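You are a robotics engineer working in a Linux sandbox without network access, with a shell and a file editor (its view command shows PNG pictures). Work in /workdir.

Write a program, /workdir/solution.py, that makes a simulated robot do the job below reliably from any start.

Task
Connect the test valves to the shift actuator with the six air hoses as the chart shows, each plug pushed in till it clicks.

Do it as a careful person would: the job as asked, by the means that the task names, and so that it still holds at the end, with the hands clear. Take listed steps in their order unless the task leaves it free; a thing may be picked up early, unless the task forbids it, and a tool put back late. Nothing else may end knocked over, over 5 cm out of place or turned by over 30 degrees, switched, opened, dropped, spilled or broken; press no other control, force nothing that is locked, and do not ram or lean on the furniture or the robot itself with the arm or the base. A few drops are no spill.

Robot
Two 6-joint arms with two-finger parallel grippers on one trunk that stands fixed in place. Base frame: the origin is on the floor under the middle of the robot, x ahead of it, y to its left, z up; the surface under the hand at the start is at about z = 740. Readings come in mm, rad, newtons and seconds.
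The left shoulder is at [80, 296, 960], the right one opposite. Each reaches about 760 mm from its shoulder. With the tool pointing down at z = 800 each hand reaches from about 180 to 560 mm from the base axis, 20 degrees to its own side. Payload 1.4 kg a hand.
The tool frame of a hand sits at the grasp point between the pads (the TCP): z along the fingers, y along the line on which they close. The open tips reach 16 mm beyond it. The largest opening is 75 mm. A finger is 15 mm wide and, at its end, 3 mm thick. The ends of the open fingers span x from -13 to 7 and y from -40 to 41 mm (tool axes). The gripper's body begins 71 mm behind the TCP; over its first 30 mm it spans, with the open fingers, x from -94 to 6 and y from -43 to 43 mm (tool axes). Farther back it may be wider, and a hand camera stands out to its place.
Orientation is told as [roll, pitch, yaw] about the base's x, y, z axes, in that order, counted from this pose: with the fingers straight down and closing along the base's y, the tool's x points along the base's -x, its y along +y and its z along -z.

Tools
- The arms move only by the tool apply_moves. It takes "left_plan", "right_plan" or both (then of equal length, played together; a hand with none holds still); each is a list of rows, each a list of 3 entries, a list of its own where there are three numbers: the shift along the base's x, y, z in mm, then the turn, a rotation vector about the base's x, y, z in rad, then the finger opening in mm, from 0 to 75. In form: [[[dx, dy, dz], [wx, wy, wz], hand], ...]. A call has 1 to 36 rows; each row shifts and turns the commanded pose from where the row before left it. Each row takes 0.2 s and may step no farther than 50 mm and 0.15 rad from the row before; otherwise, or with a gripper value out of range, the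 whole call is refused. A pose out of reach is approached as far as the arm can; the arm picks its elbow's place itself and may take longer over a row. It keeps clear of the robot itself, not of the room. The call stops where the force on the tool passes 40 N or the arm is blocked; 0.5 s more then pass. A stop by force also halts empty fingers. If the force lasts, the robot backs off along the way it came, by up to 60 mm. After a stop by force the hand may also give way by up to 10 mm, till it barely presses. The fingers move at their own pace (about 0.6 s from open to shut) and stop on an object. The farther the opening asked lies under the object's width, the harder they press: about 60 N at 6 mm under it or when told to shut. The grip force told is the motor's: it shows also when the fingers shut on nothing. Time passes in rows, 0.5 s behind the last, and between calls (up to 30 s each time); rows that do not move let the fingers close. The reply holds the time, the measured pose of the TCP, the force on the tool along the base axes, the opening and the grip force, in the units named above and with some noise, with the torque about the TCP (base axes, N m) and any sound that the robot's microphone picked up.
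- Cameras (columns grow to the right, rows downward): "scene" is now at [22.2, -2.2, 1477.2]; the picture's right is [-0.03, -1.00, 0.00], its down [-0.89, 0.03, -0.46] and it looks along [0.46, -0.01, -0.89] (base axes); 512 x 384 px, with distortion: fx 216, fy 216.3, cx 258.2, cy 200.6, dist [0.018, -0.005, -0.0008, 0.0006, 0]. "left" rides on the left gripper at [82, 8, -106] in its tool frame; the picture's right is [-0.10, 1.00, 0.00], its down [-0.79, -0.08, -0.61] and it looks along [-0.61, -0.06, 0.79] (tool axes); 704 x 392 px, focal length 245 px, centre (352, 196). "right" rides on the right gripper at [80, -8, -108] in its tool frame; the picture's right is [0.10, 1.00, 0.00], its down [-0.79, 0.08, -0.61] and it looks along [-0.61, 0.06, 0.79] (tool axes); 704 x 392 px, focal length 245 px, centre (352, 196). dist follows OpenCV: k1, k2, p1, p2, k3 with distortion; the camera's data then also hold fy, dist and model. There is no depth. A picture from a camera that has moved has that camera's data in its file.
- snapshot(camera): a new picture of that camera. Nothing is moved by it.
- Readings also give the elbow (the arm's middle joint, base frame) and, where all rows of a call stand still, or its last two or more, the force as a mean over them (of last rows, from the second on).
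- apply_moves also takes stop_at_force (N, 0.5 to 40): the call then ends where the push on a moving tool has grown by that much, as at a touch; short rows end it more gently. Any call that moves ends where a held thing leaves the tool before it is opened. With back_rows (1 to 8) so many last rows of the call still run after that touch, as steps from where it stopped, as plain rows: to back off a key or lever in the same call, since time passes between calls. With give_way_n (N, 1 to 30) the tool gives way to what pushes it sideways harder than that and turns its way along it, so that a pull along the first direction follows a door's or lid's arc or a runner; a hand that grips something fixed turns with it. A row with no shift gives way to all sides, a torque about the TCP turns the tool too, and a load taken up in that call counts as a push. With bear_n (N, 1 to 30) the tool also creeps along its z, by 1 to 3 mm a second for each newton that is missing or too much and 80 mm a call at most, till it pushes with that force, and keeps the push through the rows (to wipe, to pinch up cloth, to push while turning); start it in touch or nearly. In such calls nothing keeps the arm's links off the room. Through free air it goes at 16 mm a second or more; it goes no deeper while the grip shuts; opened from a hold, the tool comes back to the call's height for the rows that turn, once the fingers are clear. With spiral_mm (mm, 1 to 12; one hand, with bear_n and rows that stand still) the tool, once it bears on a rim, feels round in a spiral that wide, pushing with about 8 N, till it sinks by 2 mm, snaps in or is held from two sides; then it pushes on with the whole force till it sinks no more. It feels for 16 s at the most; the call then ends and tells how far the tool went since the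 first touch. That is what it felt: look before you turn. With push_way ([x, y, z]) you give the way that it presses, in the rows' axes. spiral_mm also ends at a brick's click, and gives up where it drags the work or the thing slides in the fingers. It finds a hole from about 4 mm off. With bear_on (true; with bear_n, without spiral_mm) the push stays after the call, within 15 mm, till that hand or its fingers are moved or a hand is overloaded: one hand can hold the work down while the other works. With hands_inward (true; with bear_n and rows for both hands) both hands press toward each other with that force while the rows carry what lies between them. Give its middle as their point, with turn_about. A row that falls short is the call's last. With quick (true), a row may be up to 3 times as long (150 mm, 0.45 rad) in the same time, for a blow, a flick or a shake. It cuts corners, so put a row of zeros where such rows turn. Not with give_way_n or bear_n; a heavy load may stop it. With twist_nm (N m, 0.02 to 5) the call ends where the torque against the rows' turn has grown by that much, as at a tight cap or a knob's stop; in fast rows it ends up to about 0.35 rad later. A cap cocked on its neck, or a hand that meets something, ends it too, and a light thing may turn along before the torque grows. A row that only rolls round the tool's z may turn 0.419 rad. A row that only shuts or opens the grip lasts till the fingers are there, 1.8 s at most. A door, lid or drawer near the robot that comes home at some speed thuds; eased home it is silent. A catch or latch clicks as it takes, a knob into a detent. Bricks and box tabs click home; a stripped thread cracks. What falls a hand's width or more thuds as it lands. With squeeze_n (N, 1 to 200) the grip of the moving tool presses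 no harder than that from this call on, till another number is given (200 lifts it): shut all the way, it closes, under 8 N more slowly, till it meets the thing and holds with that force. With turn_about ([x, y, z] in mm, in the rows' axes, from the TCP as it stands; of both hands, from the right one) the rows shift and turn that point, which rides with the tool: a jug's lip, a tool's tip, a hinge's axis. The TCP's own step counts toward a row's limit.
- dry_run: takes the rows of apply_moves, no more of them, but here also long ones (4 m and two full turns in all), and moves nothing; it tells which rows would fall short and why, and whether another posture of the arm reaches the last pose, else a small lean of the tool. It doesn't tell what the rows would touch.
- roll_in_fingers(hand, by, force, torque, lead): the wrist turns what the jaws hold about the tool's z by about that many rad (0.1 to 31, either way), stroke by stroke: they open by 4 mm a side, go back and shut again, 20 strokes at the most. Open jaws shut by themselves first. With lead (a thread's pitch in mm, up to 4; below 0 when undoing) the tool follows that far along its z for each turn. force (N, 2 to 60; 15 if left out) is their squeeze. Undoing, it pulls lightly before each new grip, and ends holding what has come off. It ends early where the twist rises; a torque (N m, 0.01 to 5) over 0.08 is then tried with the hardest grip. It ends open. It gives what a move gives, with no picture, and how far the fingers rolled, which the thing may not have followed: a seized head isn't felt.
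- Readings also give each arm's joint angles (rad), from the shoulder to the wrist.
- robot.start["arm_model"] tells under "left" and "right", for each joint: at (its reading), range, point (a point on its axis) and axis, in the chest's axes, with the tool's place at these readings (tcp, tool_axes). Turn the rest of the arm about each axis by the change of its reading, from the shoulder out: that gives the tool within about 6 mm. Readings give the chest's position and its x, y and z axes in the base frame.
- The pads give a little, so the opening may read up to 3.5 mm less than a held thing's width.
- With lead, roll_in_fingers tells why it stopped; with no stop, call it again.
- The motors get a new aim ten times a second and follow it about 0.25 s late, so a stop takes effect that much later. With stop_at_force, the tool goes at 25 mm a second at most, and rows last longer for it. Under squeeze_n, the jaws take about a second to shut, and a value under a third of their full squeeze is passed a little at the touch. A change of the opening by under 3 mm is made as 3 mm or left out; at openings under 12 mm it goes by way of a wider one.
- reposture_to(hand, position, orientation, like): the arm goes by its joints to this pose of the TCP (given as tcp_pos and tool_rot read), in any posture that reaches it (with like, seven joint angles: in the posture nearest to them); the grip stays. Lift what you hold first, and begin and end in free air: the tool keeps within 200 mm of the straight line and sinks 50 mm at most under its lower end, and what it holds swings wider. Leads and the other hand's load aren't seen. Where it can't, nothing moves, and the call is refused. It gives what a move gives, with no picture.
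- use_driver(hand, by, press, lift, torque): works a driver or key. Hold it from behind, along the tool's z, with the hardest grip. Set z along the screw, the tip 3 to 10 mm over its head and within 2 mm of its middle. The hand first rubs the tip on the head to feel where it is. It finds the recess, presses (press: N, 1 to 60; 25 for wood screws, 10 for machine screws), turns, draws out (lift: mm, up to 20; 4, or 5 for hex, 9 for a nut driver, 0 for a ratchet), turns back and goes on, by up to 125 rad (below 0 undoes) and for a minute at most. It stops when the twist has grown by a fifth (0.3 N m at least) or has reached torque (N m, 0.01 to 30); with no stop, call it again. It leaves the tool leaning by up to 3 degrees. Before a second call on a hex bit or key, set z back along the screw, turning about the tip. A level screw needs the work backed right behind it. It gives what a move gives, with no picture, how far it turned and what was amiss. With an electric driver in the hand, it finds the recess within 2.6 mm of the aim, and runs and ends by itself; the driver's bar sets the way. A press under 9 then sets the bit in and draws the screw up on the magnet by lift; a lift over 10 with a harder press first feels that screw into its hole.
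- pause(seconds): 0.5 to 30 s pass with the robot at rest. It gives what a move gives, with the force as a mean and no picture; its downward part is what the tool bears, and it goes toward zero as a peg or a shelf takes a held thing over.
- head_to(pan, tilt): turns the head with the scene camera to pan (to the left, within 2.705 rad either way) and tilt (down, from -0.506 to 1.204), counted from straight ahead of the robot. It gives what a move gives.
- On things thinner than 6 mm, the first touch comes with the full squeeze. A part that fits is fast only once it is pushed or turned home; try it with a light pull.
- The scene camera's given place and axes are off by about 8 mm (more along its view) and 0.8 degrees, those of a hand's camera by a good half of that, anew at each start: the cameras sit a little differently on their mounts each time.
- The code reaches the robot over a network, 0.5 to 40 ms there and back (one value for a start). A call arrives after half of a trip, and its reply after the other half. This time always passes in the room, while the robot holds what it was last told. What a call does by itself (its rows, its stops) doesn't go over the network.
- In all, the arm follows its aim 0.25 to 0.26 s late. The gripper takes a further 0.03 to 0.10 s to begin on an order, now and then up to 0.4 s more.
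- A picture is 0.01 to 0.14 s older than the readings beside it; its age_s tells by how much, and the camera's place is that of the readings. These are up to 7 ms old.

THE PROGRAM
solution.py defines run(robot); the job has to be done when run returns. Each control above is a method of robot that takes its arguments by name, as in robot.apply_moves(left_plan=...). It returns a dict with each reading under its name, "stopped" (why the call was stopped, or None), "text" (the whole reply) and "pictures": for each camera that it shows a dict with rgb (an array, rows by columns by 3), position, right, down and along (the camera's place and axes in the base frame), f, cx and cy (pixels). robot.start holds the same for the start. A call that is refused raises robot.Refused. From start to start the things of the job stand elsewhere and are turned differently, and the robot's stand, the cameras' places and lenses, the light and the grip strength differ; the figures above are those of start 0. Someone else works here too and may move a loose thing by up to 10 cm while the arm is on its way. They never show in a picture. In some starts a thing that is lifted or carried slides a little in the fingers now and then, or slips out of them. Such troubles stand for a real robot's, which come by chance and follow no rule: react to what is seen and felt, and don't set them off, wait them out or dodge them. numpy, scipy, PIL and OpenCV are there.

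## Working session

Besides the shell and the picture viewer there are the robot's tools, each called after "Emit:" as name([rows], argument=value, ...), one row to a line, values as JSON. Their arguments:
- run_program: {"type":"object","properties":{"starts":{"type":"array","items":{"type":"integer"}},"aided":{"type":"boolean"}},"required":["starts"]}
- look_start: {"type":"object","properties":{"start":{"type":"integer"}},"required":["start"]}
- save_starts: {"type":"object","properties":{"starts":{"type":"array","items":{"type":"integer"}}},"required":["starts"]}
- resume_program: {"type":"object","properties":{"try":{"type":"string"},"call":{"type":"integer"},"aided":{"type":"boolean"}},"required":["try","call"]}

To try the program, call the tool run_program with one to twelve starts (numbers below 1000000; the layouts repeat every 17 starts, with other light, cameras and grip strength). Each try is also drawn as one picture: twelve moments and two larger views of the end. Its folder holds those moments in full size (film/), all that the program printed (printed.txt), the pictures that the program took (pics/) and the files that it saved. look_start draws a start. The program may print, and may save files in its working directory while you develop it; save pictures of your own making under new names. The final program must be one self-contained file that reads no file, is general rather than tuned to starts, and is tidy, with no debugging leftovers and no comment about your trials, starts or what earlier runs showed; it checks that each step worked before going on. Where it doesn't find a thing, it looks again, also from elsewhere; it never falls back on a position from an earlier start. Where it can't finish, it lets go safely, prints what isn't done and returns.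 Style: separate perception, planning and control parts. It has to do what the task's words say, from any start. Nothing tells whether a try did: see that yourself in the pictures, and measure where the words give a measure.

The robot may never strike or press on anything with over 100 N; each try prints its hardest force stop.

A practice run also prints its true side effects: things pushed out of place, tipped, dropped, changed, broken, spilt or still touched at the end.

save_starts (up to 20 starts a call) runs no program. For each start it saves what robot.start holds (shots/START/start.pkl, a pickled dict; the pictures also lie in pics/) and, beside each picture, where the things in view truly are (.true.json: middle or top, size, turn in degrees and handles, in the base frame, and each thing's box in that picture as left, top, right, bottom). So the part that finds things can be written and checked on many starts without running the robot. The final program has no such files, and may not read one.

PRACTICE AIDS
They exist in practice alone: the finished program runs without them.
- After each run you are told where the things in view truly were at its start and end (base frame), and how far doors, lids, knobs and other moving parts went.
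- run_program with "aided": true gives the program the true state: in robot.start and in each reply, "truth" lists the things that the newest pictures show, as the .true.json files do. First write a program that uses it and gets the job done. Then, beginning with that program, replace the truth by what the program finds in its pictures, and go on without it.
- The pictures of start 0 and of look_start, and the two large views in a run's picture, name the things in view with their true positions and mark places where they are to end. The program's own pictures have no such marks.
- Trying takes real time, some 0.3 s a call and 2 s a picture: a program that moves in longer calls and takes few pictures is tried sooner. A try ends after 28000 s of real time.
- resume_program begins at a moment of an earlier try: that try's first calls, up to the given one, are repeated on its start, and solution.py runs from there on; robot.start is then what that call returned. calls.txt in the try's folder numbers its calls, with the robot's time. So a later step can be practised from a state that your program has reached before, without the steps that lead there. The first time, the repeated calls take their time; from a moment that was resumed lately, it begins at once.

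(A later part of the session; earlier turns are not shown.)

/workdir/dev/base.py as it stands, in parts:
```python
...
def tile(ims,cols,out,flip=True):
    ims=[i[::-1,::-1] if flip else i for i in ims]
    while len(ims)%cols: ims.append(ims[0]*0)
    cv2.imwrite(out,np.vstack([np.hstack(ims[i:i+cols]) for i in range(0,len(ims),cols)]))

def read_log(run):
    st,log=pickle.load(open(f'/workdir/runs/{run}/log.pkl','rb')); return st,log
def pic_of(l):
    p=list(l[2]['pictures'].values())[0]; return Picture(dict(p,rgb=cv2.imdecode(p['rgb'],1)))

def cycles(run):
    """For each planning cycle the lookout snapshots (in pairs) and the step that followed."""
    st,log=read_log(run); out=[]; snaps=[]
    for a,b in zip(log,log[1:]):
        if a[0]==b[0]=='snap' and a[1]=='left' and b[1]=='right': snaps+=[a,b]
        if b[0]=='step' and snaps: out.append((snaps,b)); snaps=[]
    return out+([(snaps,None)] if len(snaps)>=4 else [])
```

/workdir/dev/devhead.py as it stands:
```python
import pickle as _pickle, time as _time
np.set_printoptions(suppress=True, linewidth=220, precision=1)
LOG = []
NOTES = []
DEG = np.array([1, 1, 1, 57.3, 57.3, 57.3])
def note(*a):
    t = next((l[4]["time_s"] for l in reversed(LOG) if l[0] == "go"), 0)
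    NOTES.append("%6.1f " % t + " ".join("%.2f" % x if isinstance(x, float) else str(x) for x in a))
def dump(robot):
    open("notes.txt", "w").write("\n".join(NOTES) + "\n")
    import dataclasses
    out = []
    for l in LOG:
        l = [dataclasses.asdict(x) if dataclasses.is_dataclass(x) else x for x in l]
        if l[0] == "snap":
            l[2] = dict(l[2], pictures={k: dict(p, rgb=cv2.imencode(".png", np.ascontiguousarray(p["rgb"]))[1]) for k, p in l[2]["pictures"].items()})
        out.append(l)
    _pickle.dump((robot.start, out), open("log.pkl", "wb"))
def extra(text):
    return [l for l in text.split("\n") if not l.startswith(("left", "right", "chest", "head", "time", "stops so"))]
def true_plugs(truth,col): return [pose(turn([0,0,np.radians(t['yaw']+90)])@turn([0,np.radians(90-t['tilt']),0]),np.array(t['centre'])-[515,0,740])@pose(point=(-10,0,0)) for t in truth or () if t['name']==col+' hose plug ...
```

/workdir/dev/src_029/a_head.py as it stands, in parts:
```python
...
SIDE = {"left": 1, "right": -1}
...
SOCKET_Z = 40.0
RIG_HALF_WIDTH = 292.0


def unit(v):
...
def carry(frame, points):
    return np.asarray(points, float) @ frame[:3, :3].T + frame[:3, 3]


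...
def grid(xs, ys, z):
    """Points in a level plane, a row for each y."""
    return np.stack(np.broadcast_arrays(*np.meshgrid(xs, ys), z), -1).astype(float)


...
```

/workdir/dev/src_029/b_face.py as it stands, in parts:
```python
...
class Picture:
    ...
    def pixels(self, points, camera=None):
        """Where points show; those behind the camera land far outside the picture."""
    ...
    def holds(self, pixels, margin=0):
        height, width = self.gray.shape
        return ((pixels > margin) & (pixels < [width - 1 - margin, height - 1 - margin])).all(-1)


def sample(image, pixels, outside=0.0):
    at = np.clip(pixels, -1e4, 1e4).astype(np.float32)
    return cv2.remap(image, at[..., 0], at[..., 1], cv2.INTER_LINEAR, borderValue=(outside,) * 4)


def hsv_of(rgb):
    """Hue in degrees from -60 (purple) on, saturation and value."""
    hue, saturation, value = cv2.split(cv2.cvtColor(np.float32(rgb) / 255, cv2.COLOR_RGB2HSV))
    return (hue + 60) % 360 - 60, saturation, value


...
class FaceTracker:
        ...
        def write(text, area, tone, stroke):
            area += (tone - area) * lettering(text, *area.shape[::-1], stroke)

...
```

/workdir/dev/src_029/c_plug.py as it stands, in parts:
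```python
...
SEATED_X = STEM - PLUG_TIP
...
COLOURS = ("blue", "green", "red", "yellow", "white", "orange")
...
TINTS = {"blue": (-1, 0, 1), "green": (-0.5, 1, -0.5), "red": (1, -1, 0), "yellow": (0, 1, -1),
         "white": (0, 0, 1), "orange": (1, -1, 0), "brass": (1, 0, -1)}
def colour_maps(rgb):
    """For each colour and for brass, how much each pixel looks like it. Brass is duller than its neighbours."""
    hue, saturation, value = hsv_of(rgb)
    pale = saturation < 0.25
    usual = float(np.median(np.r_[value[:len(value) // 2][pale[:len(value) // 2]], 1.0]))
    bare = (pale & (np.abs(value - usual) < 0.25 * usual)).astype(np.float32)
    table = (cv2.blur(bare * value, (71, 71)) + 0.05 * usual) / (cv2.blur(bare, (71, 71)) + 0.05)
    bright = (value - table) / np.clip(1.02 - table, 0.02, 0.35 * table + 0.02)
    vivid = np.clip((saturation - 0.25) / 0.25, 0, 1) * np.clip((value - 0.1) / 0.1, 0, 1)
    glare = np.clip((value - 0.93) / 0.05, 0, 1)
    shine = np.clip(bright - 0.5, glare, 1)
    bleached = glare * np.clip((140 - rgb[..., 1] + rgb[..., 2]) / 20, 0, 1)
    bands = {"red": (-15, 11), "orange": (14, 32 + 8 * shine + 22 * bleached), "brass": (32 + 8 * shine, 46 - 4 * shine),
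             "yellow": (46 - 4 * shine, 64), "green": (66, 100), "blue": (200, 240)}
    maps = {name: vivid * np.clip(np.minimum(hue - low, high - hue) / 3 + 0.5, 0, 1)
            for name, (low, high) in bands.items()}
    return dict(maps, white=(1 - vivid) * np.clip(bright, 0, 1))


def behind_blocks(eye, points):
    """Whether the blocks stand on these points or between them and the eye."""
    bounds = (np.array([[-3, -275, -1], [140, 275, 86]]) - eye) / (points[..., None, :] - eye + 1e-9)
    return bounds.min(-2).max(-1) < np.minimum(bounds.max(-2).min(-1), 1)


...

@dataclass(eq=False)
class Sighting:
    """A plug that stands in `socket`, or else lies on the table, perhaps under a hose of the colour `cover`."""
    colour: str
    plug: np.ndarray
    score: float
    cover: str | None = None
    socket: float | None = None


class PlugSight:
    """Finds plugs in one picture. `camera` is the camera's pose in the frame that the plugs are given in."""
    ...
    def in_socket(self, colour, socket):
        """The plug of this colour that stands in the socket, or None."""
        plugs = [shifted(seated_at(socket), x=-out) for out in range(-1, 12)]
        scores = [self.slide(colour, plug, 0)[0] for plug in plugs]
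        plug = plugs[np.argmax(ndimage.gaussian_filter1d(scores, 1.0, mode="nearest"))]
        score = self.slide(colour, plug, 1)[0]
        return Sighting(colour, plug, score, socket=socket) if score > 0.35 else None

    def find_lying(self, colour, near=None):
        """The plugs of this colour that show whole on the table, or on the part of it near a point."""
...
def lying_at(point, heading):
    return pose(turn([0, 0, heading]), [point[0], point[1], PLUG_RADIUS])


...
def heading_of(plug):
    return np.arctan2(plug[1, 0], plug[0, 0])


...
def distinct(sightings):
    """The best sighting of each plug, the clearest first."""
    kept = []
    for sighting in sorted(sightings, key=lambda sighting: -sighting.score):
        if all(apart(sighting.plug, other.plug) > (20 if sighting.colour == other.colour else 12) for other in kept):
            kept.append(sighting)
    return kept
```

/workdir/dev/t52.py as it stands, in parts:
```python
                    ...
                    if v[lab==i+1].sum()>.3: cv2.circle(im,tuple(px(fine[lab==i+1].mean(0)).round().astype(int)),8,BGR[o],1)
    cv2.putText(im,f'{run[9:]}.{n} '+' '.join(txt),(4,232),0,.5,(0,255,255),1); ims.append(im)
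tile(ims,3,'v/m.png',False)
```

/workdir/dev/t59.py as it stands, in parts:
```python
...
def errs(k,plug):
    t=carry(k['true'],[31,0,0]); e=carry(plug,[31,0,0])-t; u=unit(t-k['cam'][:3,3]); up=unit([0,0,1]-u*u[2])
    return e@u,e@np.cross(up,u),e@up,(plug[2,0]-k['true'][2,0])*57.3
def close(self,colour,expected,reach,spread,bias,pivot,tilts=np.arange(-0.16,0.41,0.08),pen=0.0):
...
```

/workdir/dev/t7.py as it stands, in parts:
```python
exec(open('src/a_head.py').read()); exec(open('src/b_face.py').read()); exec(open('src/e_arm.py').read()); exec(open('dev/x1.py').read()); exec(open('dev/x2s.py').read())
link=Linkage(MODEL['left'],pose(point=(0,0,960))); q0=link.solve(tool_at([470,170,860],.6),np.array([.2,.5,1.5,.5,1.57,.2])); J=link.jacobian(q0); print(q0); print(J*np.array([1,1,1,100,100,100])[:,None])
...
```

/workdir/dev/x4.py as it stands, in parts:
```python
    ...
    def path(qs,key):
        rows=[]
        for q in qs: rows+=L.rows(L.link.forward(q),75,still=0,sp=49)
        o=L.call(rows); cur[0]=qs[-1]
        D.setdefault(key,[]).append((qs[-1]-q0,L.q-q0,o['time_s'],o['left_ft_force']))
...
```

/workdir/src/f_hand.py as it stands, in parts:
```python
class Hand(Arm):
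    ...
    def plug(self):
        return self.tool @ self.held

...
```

```bash
cd /workdir && cat > dev/t60.py <<'E'
__name__='x'; exec(open('/workdir/dev/t59.py').read())
SP=[2,4,.8,.001,.1,.02]
for col,ts in (('yellow',((0,1,-1),(-.5,1.25,-.75),(-1,2,-1),(-1,1.6,-.6))),('red',((1,-1,0),(1,-1.5,.5))),('white',((0,0,1),)),('blue',((-1,0,1),(0,-1,1))),('green',((-.5,1,-.5),(-1,1.5,-.5)))):
  for t in ts:
    TINTS[col]=t
    for pen in (0,0.4):
      R=[errs(k,close(g,s['col'],k['tool']@s['prior'],(6,16),SP,1,(15,0,10),pen=pen)[1]) for n,i,s,k,g in D if s['col']==col]
      R=np.array(R); print(col,t,pen,'med',np.median(R,0),'p80',np.percentile(abs(R),80,0),'n>1.5',(abs(R[:,2])>1.5).sum(),'of',len(R),'tilt>4',(abs(R[:,3])>4).sum())
E
time python dev/t60.py
```

```text
yellow (0, 1, -1) 0 med [-0.27 -0.01 -0.2  -0.97] p80 [1.42 0.64 0.97 2.88] n>1.5 14 of 117 tilt>4 13
yellow (0, 1, -1) 0.4 med [-0.34 -0.01 -0.23 -0.86] p80 [1.4  0.62 1.18 3.16] n>1.5 14 of 117 tilt>4 13
yellow (-0.5, 1.25, -0.75) 0 med [-0.5   0.07 -0.59 -1.4 ] p80 [1.42 0.66 1.19 3.2 ] n>1.5 18 of 117 tilt>4 12
yellow (-0.5, 1.25, -0.75) 0.4 med [-0.54  0.02 -0.54 -1.4 ] p80 [1.46 0.65 1.24 3.19] n>1.5 18 of 117 tilt>4 12
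yellow (-1, 2, -1) 0 med [-0.47  0.06 -0.49 -1.29] p80 [1.44 0.7  1.17 3.06] n>1.5 17 of 117 tilt>4 10
yellow (-1, 2, -1) 0.4 med [-0.5   0.01 -0.49 -1.31] p80 [1.44 0.71 1.25 3.09] n>1.5 17 of 117 tilt>4 11
yellow (-1, 1.6, -0.6) 0 med [-0.64  0.24 -0.62 -1.97] p80 [1.76 0.81 1.66 3.66] n>1.5 28 of 117 tilt>4 21
yellow (-1, 1.6, -0.6) 0.4 med [-0.61  0.34 -0.66 -2.04] p80 [1.76 0.84 1.59 3.64] n>1.5 27 of 117 tilt>4 20
red (1, -1, 0) 0 med [ 0.69 -0.14 -0.3  -1.02] p80 [2.24 0.45 0.82 1.98] n>1.5 2 of 108 tilt>4 1
red (1, -1, 0) 0.4 med [ 0.7  -0.17 -0.29 -1.06] p80 [2.22 0.45 0.83 1.82] n>1.5 2 of 108 tilt>4 1
red (1, -1.5, 0.5) 0 med [ 0.65 -0.13 -0.34 -1.01] p80 [2.21 0.45 0.94 1.87] n>1.5 3 of 108 tilt>4 1
red (1, -1.5, 0.5) 0.4 med [ 0.7  -0.11 -0.34 -0.96] p80 [2.23 0.46 0.94 1.9 ] n>1.5 3 of 108 tilt>4 1
white (0, 0, 1) 0 med [ 0.22  0.16  0.17 -0.14] p80 [1.41 0.48 0.72 1.33] n>1.5 5 of 104 tilt>4 0
white (0, 0, 1) 0.4 med [ 0.22  0.16  0.17 -0.22] p80 [1.42 0.49 0.72 1.34] n>1.5 5 of 104 tilt>4 0
blue (-1, 0, 1) 0 med [0.6  0.12 0.09 0.57] p80 [1.57 0.49 0.94 1.84] n>1.5 8 of 115 tilt>4 0
blue (-1, 0, 1) 0.4 med [0.6  0.13 0.12 0.54] p80 [1.57 0.48 0.93 1.8 ] n>1.5 8 of 115 tilt>4 0
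blue (0, -1, 1) 0 med [0.6  0.16 0.23 0.6 ] p80 [1.57 0.5  0.89 1.54] n>1.5 5 of 115 tilt>4 0
blue (0, -1, 1) 0.4 med [0.6  0.16 0.22 0.6 ] p80 [1.57 0.49 0.87 1.64] n>1.5 6 of 115 tilt>4 0
green (-0.5, 1, -0.5) 0 med [-0.14  0.13  0.07 -0.39] p80 [1.17 0.49 0.69 1.63] n>1.5 6 of 114 tilt>4 1
green (-0.5, 1, -0.5) 0.4 med [-0.13  0.13  0.07 -0.39] p80 [1.24 0.49 0.7  1.65] n>1.5 6 of 114 tilt>4 1
green (-1, 1.5, -0.5) 0 med [-0.12  0.1   0.06 -0.26] p80 [1.21 0.53 0.74 1.61] n>1.5 5 of 114 tilt>4 0
green (-1, 1.5, -0.5) 0.4 med [-0.15  0.1   0.07 -0.28] p80 [1.22 0.54 0.72 1.61] n>1.5 5 of 114 tilt>4 1
real	1m1.242s
user	1m0.126s
sys	0m1.451s
```

```bash
cd /workdir && cat > dev/t61.py <<'E'
exec(open('/workdir/dev/base.py').read())
np.set_printoptions(precision=2)
for d in sorted(glob.glob('runs/029*')+glob.glob('runs/030*')):
    st,log=read_log(os.path.basename(d)); sn=[l for l in log if l[0]=='snap' and l[1]=='right'][-2:]
    if not any(abs(t[1,3]+51)<3 and t[2,3]>30 for t in true_plugs(sn[-1][2]['truth'],'blue')): continue
    o=[]
    for l in sn:
        s=PlugSight(pic_of(l),l[6]); h,sat,v=hsv_of(s.rgb); base=s.maps['blue'].copy()
        for lo in (None,.35,.45,.55):
            s.maps['blue']=base if lo is None else base*np.clip((sat-lo)/.25,0,1).astype(np.float32)
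            r=s.in_socket('blue',-51.); o.append('  --   ' if r is None else '%.2f %2d'%(r.score,r.plug[0,3]-SEATED_X))
        o.append('z%d'%l[6][2,3])
    q=s.picture.pixels(np.array([[[0,-70,30],[-17,-51,46],[-230,-200,0]]],float),s.camera)
    print(d[5:].ljust(12),' | '.join(o),sample(sat,q)[0])
E
python dev/t61.py
```

```text
029_start0   0.39 -1 | 0.51 -1 | 0.60 -1 | 0.64 -1 | z213 | 0.35 -3 | 0.41 -1 | 0.47 -1 | 0.46 -1 | z364 [0.2 0.8 0.1]
029_start1   0.47 -1 | 0.58 -1 | 0.66 -1 | 0.66 -1 | z208 | 0.38 -2 | 0.43 -1 | 0.47 -1 | 0.44 -1 | z361 [0.25 0.79 0.05]
029_start10  0.51  0 | 0.61  0 | 0.67 -1 | 0.65 -1 | z204 | 0.39 -1 | 0.47 -1 | 0.51 -1 | 0.45 -1 | z353 [0.26 0.77 0.09]
029_start11  0.38  0 | 0.44  1 | 0.51  1 | 0.47  1 | z328 | 0.36 -1 | 0.47  0 | 0.50  0 | 0.40  0 | z358 [0.48 0.75 0.09]
029_start12  0.37  0 | 0.44  1 | 0.50  1 | 0.55  1 | z330 |   --    | 0.36 -1 | 0.42 -1 | 0.42 -1 | z361 [0.28 0.75 0.09]
029_start2   0.39 -7 | 0.44 -6 | 0.54 -1 | 0.61 -1 | z215 |   --    | 0.38 -1 | 0.47  0 | 0.45  1 | z363 [0.36 0.78 0.07]
029_start3   0.67 -4 | 0.60  1 | 0.67 -6 | 0.60 -6 | z83 |   --    | 0.39 -2 | 0.45 -1 | 0.41 -1 | z359 [0.36 0.74 0.06]
029_start4   0.56 -1 | 0.64 -2 | 0.62 -2 | 0.50 -2 | z213 | 0.43  0 | 0.49 -1 | 0.45 -1 |   --    | z363 [0.24 0.59 0.04]
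029_start6   0.80  1 | 0.81  1 | 0.81  1 | 0.77  1 | z106 | 0.36 -1 | 0.47  0 | 0.51  0 | 0.44  1 | z375 [0.29 0.76 0.08]
029_start7   0.39 -7 | 0.46 -5 | 0.57 -1 | 0.61 -1 | z212 |   --    | 0.37 -1 | 0.46  0 | 0.43  1 | z364 [0.43 0.76 0.05]
029_start8     --    |   --    |   --    |   --    | z118 |   --    | 0.37 -2 | 0.40 -1 | 0.38 -1 | z363 [0.3  0.68 0.09]
029_start9   0.42 -6 | 0.51 -2 | 0.61 -1 | 0.61 -2 | z213 |   --    | 0.42 -1 | 0.50  0 | 0.43  1 | z364 [0.38 0.76 0.06]
030_start13  0.42 -6 | 0.51 -1 | 0.61 -1 | 0.63 -2 | z215 |   --    | 0.40 -1 | 0.47 -1 | 0.44  0 | z364 [0.29 0.79 0.05]
030_start14    --    | 0.38 -1 | 0.45 -1 | 0.45 -1 | z353 |   --    | 0.37 -1 | 0.46 -1 | 0.47 -1 | z353 [0.32 0.74 0.13]
030_start16    --    | 0.36 -1 | 0.43  1 | 0.52  1 | z316 |   --    |   --    | 0.43  0 | 0.44  0 | z346 [0.44 0.78 0.09]
030_start3   0.39 -4 | 0.50  0 | 0.59  0 | 0.62 -1 | z208 |   --    | 0.41 -1 | 0.46  0 | 0.45  0 | z360 [0.26 0.76 0.06]
030_start8   0.79 -5 | 0.82 -4 | 0.82 -4 | 0.82 -5 | z99 |   --    | 0.39 -2 | 0.40 -1 | 0.38 -1 | z353 [0.34 0.71 0.1 ]
```

```bash
cd /workdir && python - <<'E'
def sub(f,a,b):
    s=open(f).read(); assert s.count(a)==1,(f,a,s.count(a)); open(f,'w').write(s.replace(a,b))
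c='src/c_plug.py'
sub(c,'''    return dict(maps, white=(1 - vivid) * np.clip(bright, 0, 1))''',
'''    maps["blue"] *= np.clip((saturation - 0.43) / 0.25, 0, 1)
    return dict(maps, white=(1 - vivid) * np.clip(bright, 0, 1))''')
sub(c,'''    """For each colour and for brass, how much each pixel looks like it. Brass is duller than its neighbours."""''',
'''    """For each colour and for brass, how much each pixel looks like it. Brass is duller than yellow and orange,
    and the actuator is duller than blue."""''')
E
cat > src/c_trail.py <<'E'


class Trail(NamedTuple):
    """The visible course of a hose from end to end, a point for each mm. `loads` tells at which of them a hose
    of which colour lies on it, and `free` at which it lies bare with room for the fingers."""
    points: np.ndarray
    loads: list
    free: np.ndarray

    def reversed(self):
        return Trail(self.points[::-1], [(len(self.points) - at, colour) for at, colour in self.loads], self.free[::-1])


class Overview:
    """The table as seen from above, put together from the pictures of both hands. Points are complex numbers."""

    CELL, CORNER, STRIDE = 1.5, -380 - 540j, 4
    POINTS = grid(np.arange(CORNER.real, 120, CELL), np.arange(CORNER.imag, 540, CELL), 3)
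    BENDS = np.linspace(-0.45, 0.45, 7)

    def __init__(self, sights):
        self.maps = {colour: np.zeros(self.POINTS.shape[:2], np.float32) for colour in COLOURS}
        for sight in sights:
            eye, pixels = sight.camera[:3, 3], sight.picture.pixels(self.POINTS, sight.camera)
            shown = sight.picture.holds(pixels) & (self.POINTS[..., 1] * eye[1] >= 0) & ~behind_blocks(eye, self.POINTS)
            for colour in COLOURS:
                self.maps[colour][shown] = sample(sight.maps[colour], pixels)[shown]

    def _at(self, image, points):
        cells = (np.atleast_2d(points) - self.CORNER) / self.CELL
        return sample(image, np.stack([cells.real, cells.imag], -1)).reshape(np.shape(points))

    def _follow(self, lines, start):
        """The smooth path from a point that keeps best to the lines in this map and never meets itself."""
        headings = np.linspace(-np.pi, np.pi, 24, endpoint=False)
        paths, merits = np.full((len(headings), 1), start), np.zeros(len(headings))
        best = 0.0, paths[0]
        for _ in range(440 // self.STRIDE):
            turned = headings[:, None] + self.BENDS
            points = paths[:, -1:] + self.STRIDE * np.exp(1j * turned)
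            gains = (merits[:, None] + self._at(lines, points) - 0.15 - 2.5 * self.BENDS ** 2).ravel()
            order, points, turned = np.argsort(-gains), points.ravel(), turned.ravel()
            cells = np.c_[points.real / 2.5, points.imag / 2.5, turned / 0.3][order].round() @ [1e6, 1e3, 1]
            kept = order[np.sort(np.unique(cells, return_index=True)[1])[:300]]
            paths, headings = np.c_[paths[kept // len(self.BENDS)], points[kept]], turned[kept]
            merits = gains[kept] - (np.abs(paths[:, :-4] - paths[:, -1:]) < 5).any(1)
            best = max(best, (merits.max(), paths[merits.argmax()]), key=lambda found: found[0])
        return best[1]

    def trail(self, colour):
        """The trail of the hose of this colour, or None if too little of it shows."""
        thin = cv2.morphologyEx(self.maps[colour], cv2.MORPH_TOPHAT, cv2.getStructuringElement(cv2.MORPH_ELLIPSE, (9, 9)))
        lines = cv2.GaussianBlur(thin, (0, 0), 0.7)
        seed = complex(*cv2.minMaxLoc(lines * cv2.blur(lines, (21, 21)))[3]) * self.CELL + self.CORNER
        path = self._follow(lines, self._follow(lines, seed)[-1])
        if len(path) < 10:
            return None
        points = np.interp(np.arange(0, len(path) - 1, 1 / self.STRIDE), range(len(path)), path)
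        own, others = self._at(self.maps[colour], points), [other for other in COLOURS if other != colour]
        loads = []
        for other in others:
            above = np.maximum(self._at(self.maps[other], points) - own - 0.2, 0) * (own < 0.4)
            spans = ndimage.find_objects(ndimage.label(ndimage.maximum_filter1d(above, 9))[0])
            loads += [((span.start + span.stop) // 2, other) for span, in spans if above[span].sum() > 1]
        room = ndimage.distance_transform_edt(np.max([self.maps[other] for other in others], 0) < 0.5) * self.CELL
        free = (self._at(np.float32(room), points) > 18) & (ndimage.minimum_filter1d(own, 15) > 0.3)
        return Trail(np.c_[points.real, points.imag], loads, free)
E
cat > dev/t62.py <<'E'
# t62.py RUN:n,n ... : trails
exec(open('/workdir/dev/base.py').read())
S=1.5; X,Y=np.meshgrid(np.arange(30,-370,-S),np.arange(390,-390,-S),indexing='ij'); G=np.stack([X,Y,X*0+3],-1); ims=[]
BGR=dict(blue=(255,0,0),green=(0,160,0),red=(0,0,255),yellow=(0,255,255),white=(255,255,255),orange=(0,128,255))
px=lambda p:(int(round((390-p[1])/S)),int(round((30-p[0])/S)))
for a in sys.argv[1:]:
    run,ns=a.split(':'); C=cycles(run)
    for n in map(int,ns.split(',')):
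        snaps=C[n][0][:4]; sights=[PlugSight(pic_of(l),l[6]) for l in snaps]; im=np.zeros(G.shape,np.uint8)
        for k,s in zip(snaps,sights):
            q=s.picture.pixels(G,k[6]); m=s.picture.holds(q)&(Y*SIDE[k[1]]>=0); im[m]=sample(s.picture.rgb[...,::-1].copy(),q)[m]
        t=time.time(); o=Overview(sights); txt=[]; t1=time.time()
        for col in COLOURS:
            T=o.trail(col)
            if T is None: continue
            for p,f in zip(T.points[::7],T.free[::7]): cv2.circle(im,px(p),1,(0,0,0) if f else (255,0,255),-1)
            for at,c in T.loads: cv2.circle(im,px(T.points[at]),8,BGR[c],1)
            txt.append(f'{col[0]}{len(T.points)}')
        cv2.putText(im,f'{run[9:]}.{n} '+' '.join(txt)+' %.1f %.1fs'%(t1-t,time.time()-t1),(4,260),0,.45,(0,255,255),1); ims.append(im)
tile(ims,3,'v/m.png',False)
E
python dev/t62.py 030_start15:0,2,8 030_start14:0,5,11 030_start13:0,4 030_start16:0,4 030_start3:0 030_start8:0
```

```text
(no output)
```

View /workdir/v/m.png

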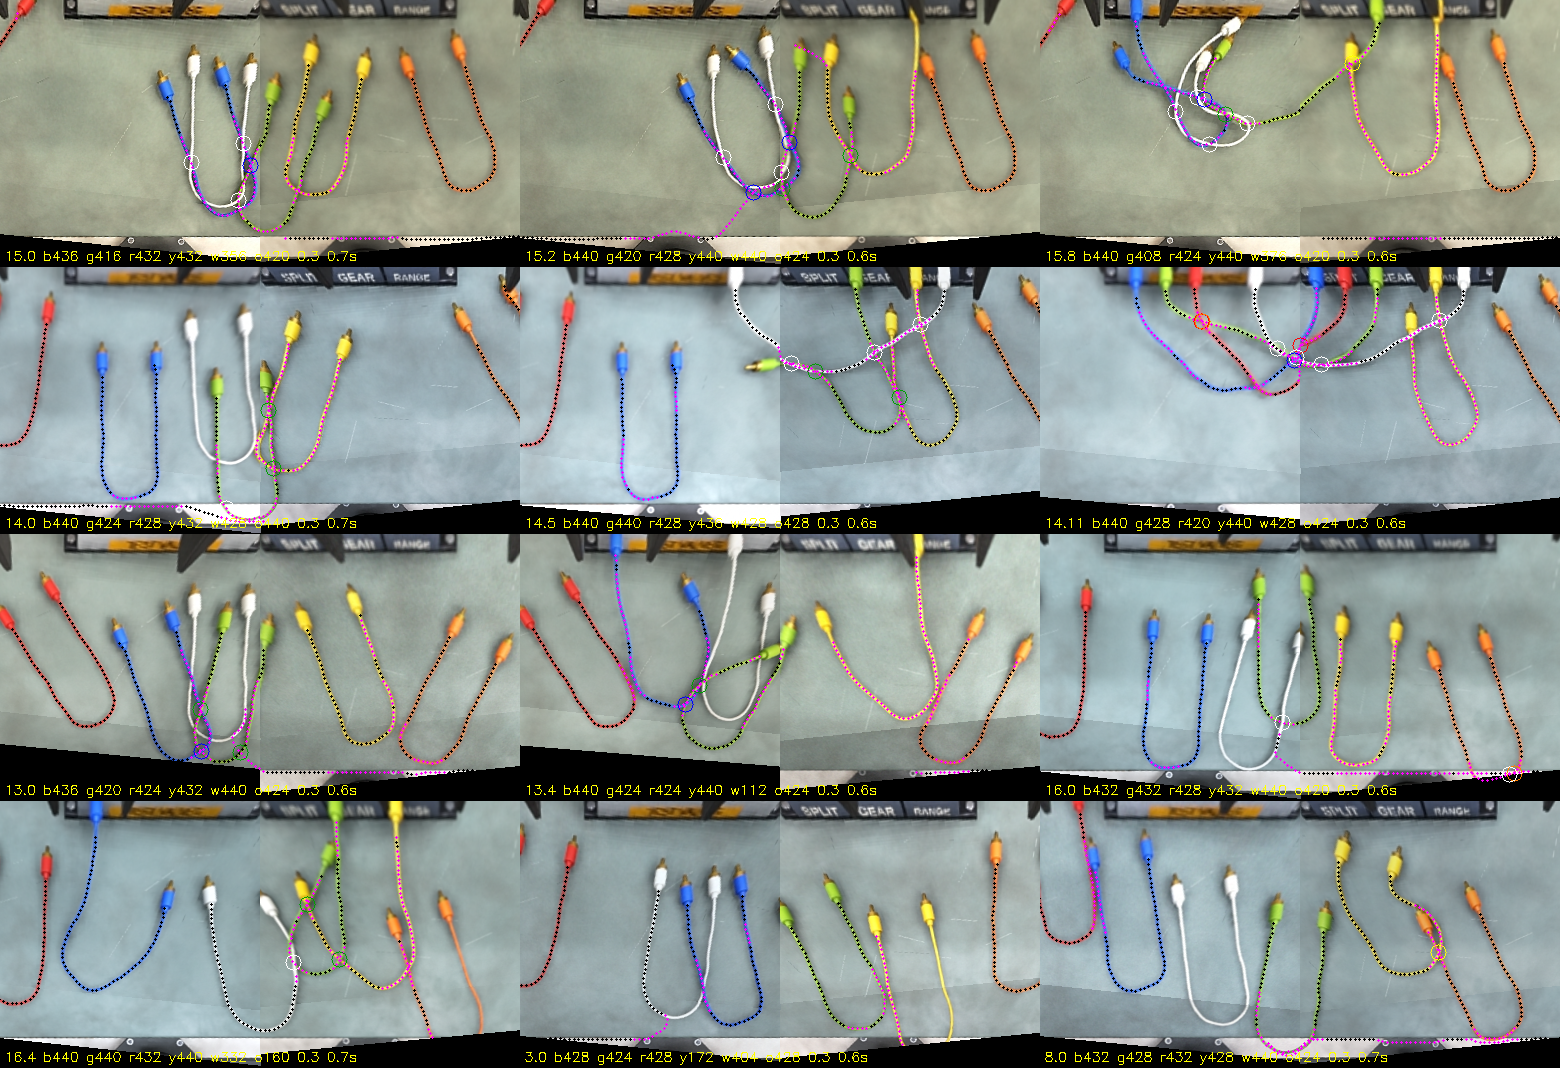

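```bash
cd /workdir && python - <<'E'
def sub(f,a,b):
    s=open(f).read(); assert s.count(a)==1,(f,a,s.count(a)); open(f,'w').write(s.replace(a,b))
c='src/c_plug.py'
sub(c,'''(saturation - 0.43) / 0.25''','''(saturation - 0.35) / 0.35''')
sub(c,'''@dataclass(eq=False)
class Sighting:
    """A plug that stands in `socket`, or else lies on the table, perhaps under a hose of the colour `cover`."""
    colour: str
    plug: np.ndarray
    score: float
    cover: str | None = None
    socket: float | None = None
''','''class Trail(NamedTuple):
    """The visible course of a hose from one plug on, a point for each mm. `loads` tells at which of them a hose
    of which colour lies on it, and `free` at which it lies bare with room for the fingers."""
    points: np.ndarray
    loads: list
    free: np.ndarray


@dataclass(eq=False)
class Sighting:
    """A plug that stands in `socket`, or else lies on the table, perhaps under a hose of the colour `cover`.
    Without a score it is hidden, and only supposed to lie where its hose is last seen."""
    colour: str
    plug: np.ndarray
    score: float
    cover: str | None = None
    socket: float | None = None
    trail: Trail | None = None
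''')
s=open('src/c_trail.py').read()
s='\n\n'+s[s.index('class Overview'):]
s=s[:s.index('    def _at(')]+'''    def _at(self, image, points):
        cells = (np.atleast_2d(points) - self.CORNER) / self.CELL
        return sample(image, np.stack([cells.real, cells.imag], -1)).reshape(np.shape(points))

    def _lines(self, colour):
        """The map of a colour without its broad patches."""
        disc = cv2.getStructuringElement(cv2.MORPH_ELLIPSE, (9, 9))
        return cv2.GaussianBlur(cv2.morphologyEx(self.maps[colour], cv2.MORPH_TOPHAT, disc), (0, 0), 0.7)

    def _follow(self, colour, start, headings=np.linspace(-np.pi, np.pi, 24)):
        """The smooth path from a point that keeps best to the lines of a colour and never meets itself."""
        lines, paths, merits = self._lines(colour), np.full((len(headings), 1), start), np.zeros(len(headings))
        best = 0.0, paths[0]
        for _ in range(420 // self.STRIDE):
            turned = headings[:, None] + self.BENDS
            points = paths[:, -1:] + self.STRIDE * np.exp(1j * turned)
            gains = (merits[:, None] + self._at(lines, points) - 0.15 - 2.5 * self.BENDS ** 2).ravel()
            order, points, turned = np.argsort(-gains), points.ravel(), turned.ravel()
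            cells = np.c_[points.real / 2.5, points.imag / 2.5, turned / 0.3][order].round() @ [1e6, 1e3, 1]
            kept = order[np.sort(np.unique(cells, return_index=True)[1])[:300]]
            paths, headings = np.c_[paths[kept // len(self.BENDS)], points[kept]], turned[kept]
            merits = gains[kept] - (np.abs(paths[:, :-4] - paths[:, -1:]) < 5).any(1)
            best = max(best, (merits.max(), paths[merits.argmax()]), key=lambda found: found[0])
        return best[1]

    def _surveyed(self, colour, path):
        points = np.interp(np.arange(0, len(path), 1 / self.STRIDE), range(len(path)), path)
        own, others = self._at(self.maps[colour], points), [other for other in COLOURS if other != colour]
        loads = []
        for other in others:
            above = np.maximum(self._at(self.maps[other], points) - own - 0.2, 0) * (own < 0.4)
            spans = ndimage.find_objects(ndimage.label(ndimage.maximum_filter1d(above, 9))[0])
            loads += [((span.start + span.stop) / 2, other) for span, in spans if above[span].sum() > 1]
        foreign = np.max([self.maps[other] for other in others], 0) - cv2.dilate(self.maps[colour], np.ones((3, 3)))
        room = np.float32(ndimage.distance_transform_edt(foreign < 0.4)) * self.CELL
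        free = (self._at(room, points) > 18) & (ndimage.uniform_filter1d(own, 15) > 0.3)
        return Trail(np.c_[points.real, points.imag], loads, free)

    def trail(self, sighting):
        tail, backward = carry(sighting.plug, [-18, 0, 0]), heading_of(sighting.plug) + np.pi + self.BENDS
        return self._surveyed(sighting.colour, self._follow(sighting.colour, complex(*tail[:2]), backward))

    def hidden_plug(self, colour, mates):
        """The plug at that end of a hose which is farther from its plugs that show, or None if the hose doesn't."""
        lines = self._lines(colour)
        seed = complex(*cv2.minMaxLoc(lines * cv2.blur(lines, (21, 21)))[3]) * self.CELL + self.CORNER
        path = self._follow(colour, self._follow(colour, seed)[-1])
        if len(path) < 15:
            return None
        path = max(path, path[::-1], key=lambda way: sum(abs(way[0] - complex(*mate[:2, 3])) for mate in mates))
        heading = np.angle(path[0] - path[3])
        middle = path[0] + 15 * np.exp(1j * heading)
        return Sighting(colour, lying_at((middle.real, middle.imag), heading), 0.0, trail=self._surveyed(colour, path))
'''
s=s.replace('''                self.maps[colour][shown] = sample(sight.maps[colour], pixels)[shown]
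''','''                self.maps[colour][shown] = sample(sight.maps[colour], pixels)[shown]
        self.maps["white"][self.POINTS[..., 0] < TABLE_EDGE + 12] = 0
''')
open('src/c_trail.py','w').write(s)
sub('src/a_head.py','RIG_HALF_WIDTH = 292.0\n','RIG_HALF_WIDTH = 292.0\nTABLE_EDGE = -322.0\n')
t=open('dev/t62.py').read()
t=t.replace('''            T=o.trail(col)
            if T is None: continue
            for p,f in zip(T.points[::7],T.free[::7]): cv2.circle(im,px(p),1,(0,0,0) if f else (255,0,255),-1)
            for at,c in T.loads: cv2.circle(im,px(T.points[at]),8,BGR[c],1)
            txt.append(f'{col[0]}{len(T.points)}')
''','''          P=[x for x in distinct([x for s in sights[2:] for x in s.find_lying(col)]) if x.plug[0,3]<-20 or abs(x.plug[1,3])>280][:2]
          for x in P:
            T=o.trail(x); m=215 if len(P)==2 else 500
            for p,f in zip(T.points[:m:7],T.free[::7]): cv2.circle(im,px(p),1,(0,0,0) if f else (255,0,255),-1)
            for at,c in T.loads:
                if at<m: cv2.circle(im,px(T.points[int(at)]),8,BGR[c],1)
            txt.append(f'{col[0]}{len(T.points)}')
''')
open('dev/t62.py','w').write(t)
E
python dev/t62.py 030_start15:0,2,8 030_start14:0,5,11 030_start13:0,4 030_start16:0,4 030_start3:0 030_start8:0
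```

```text
(no output)
```

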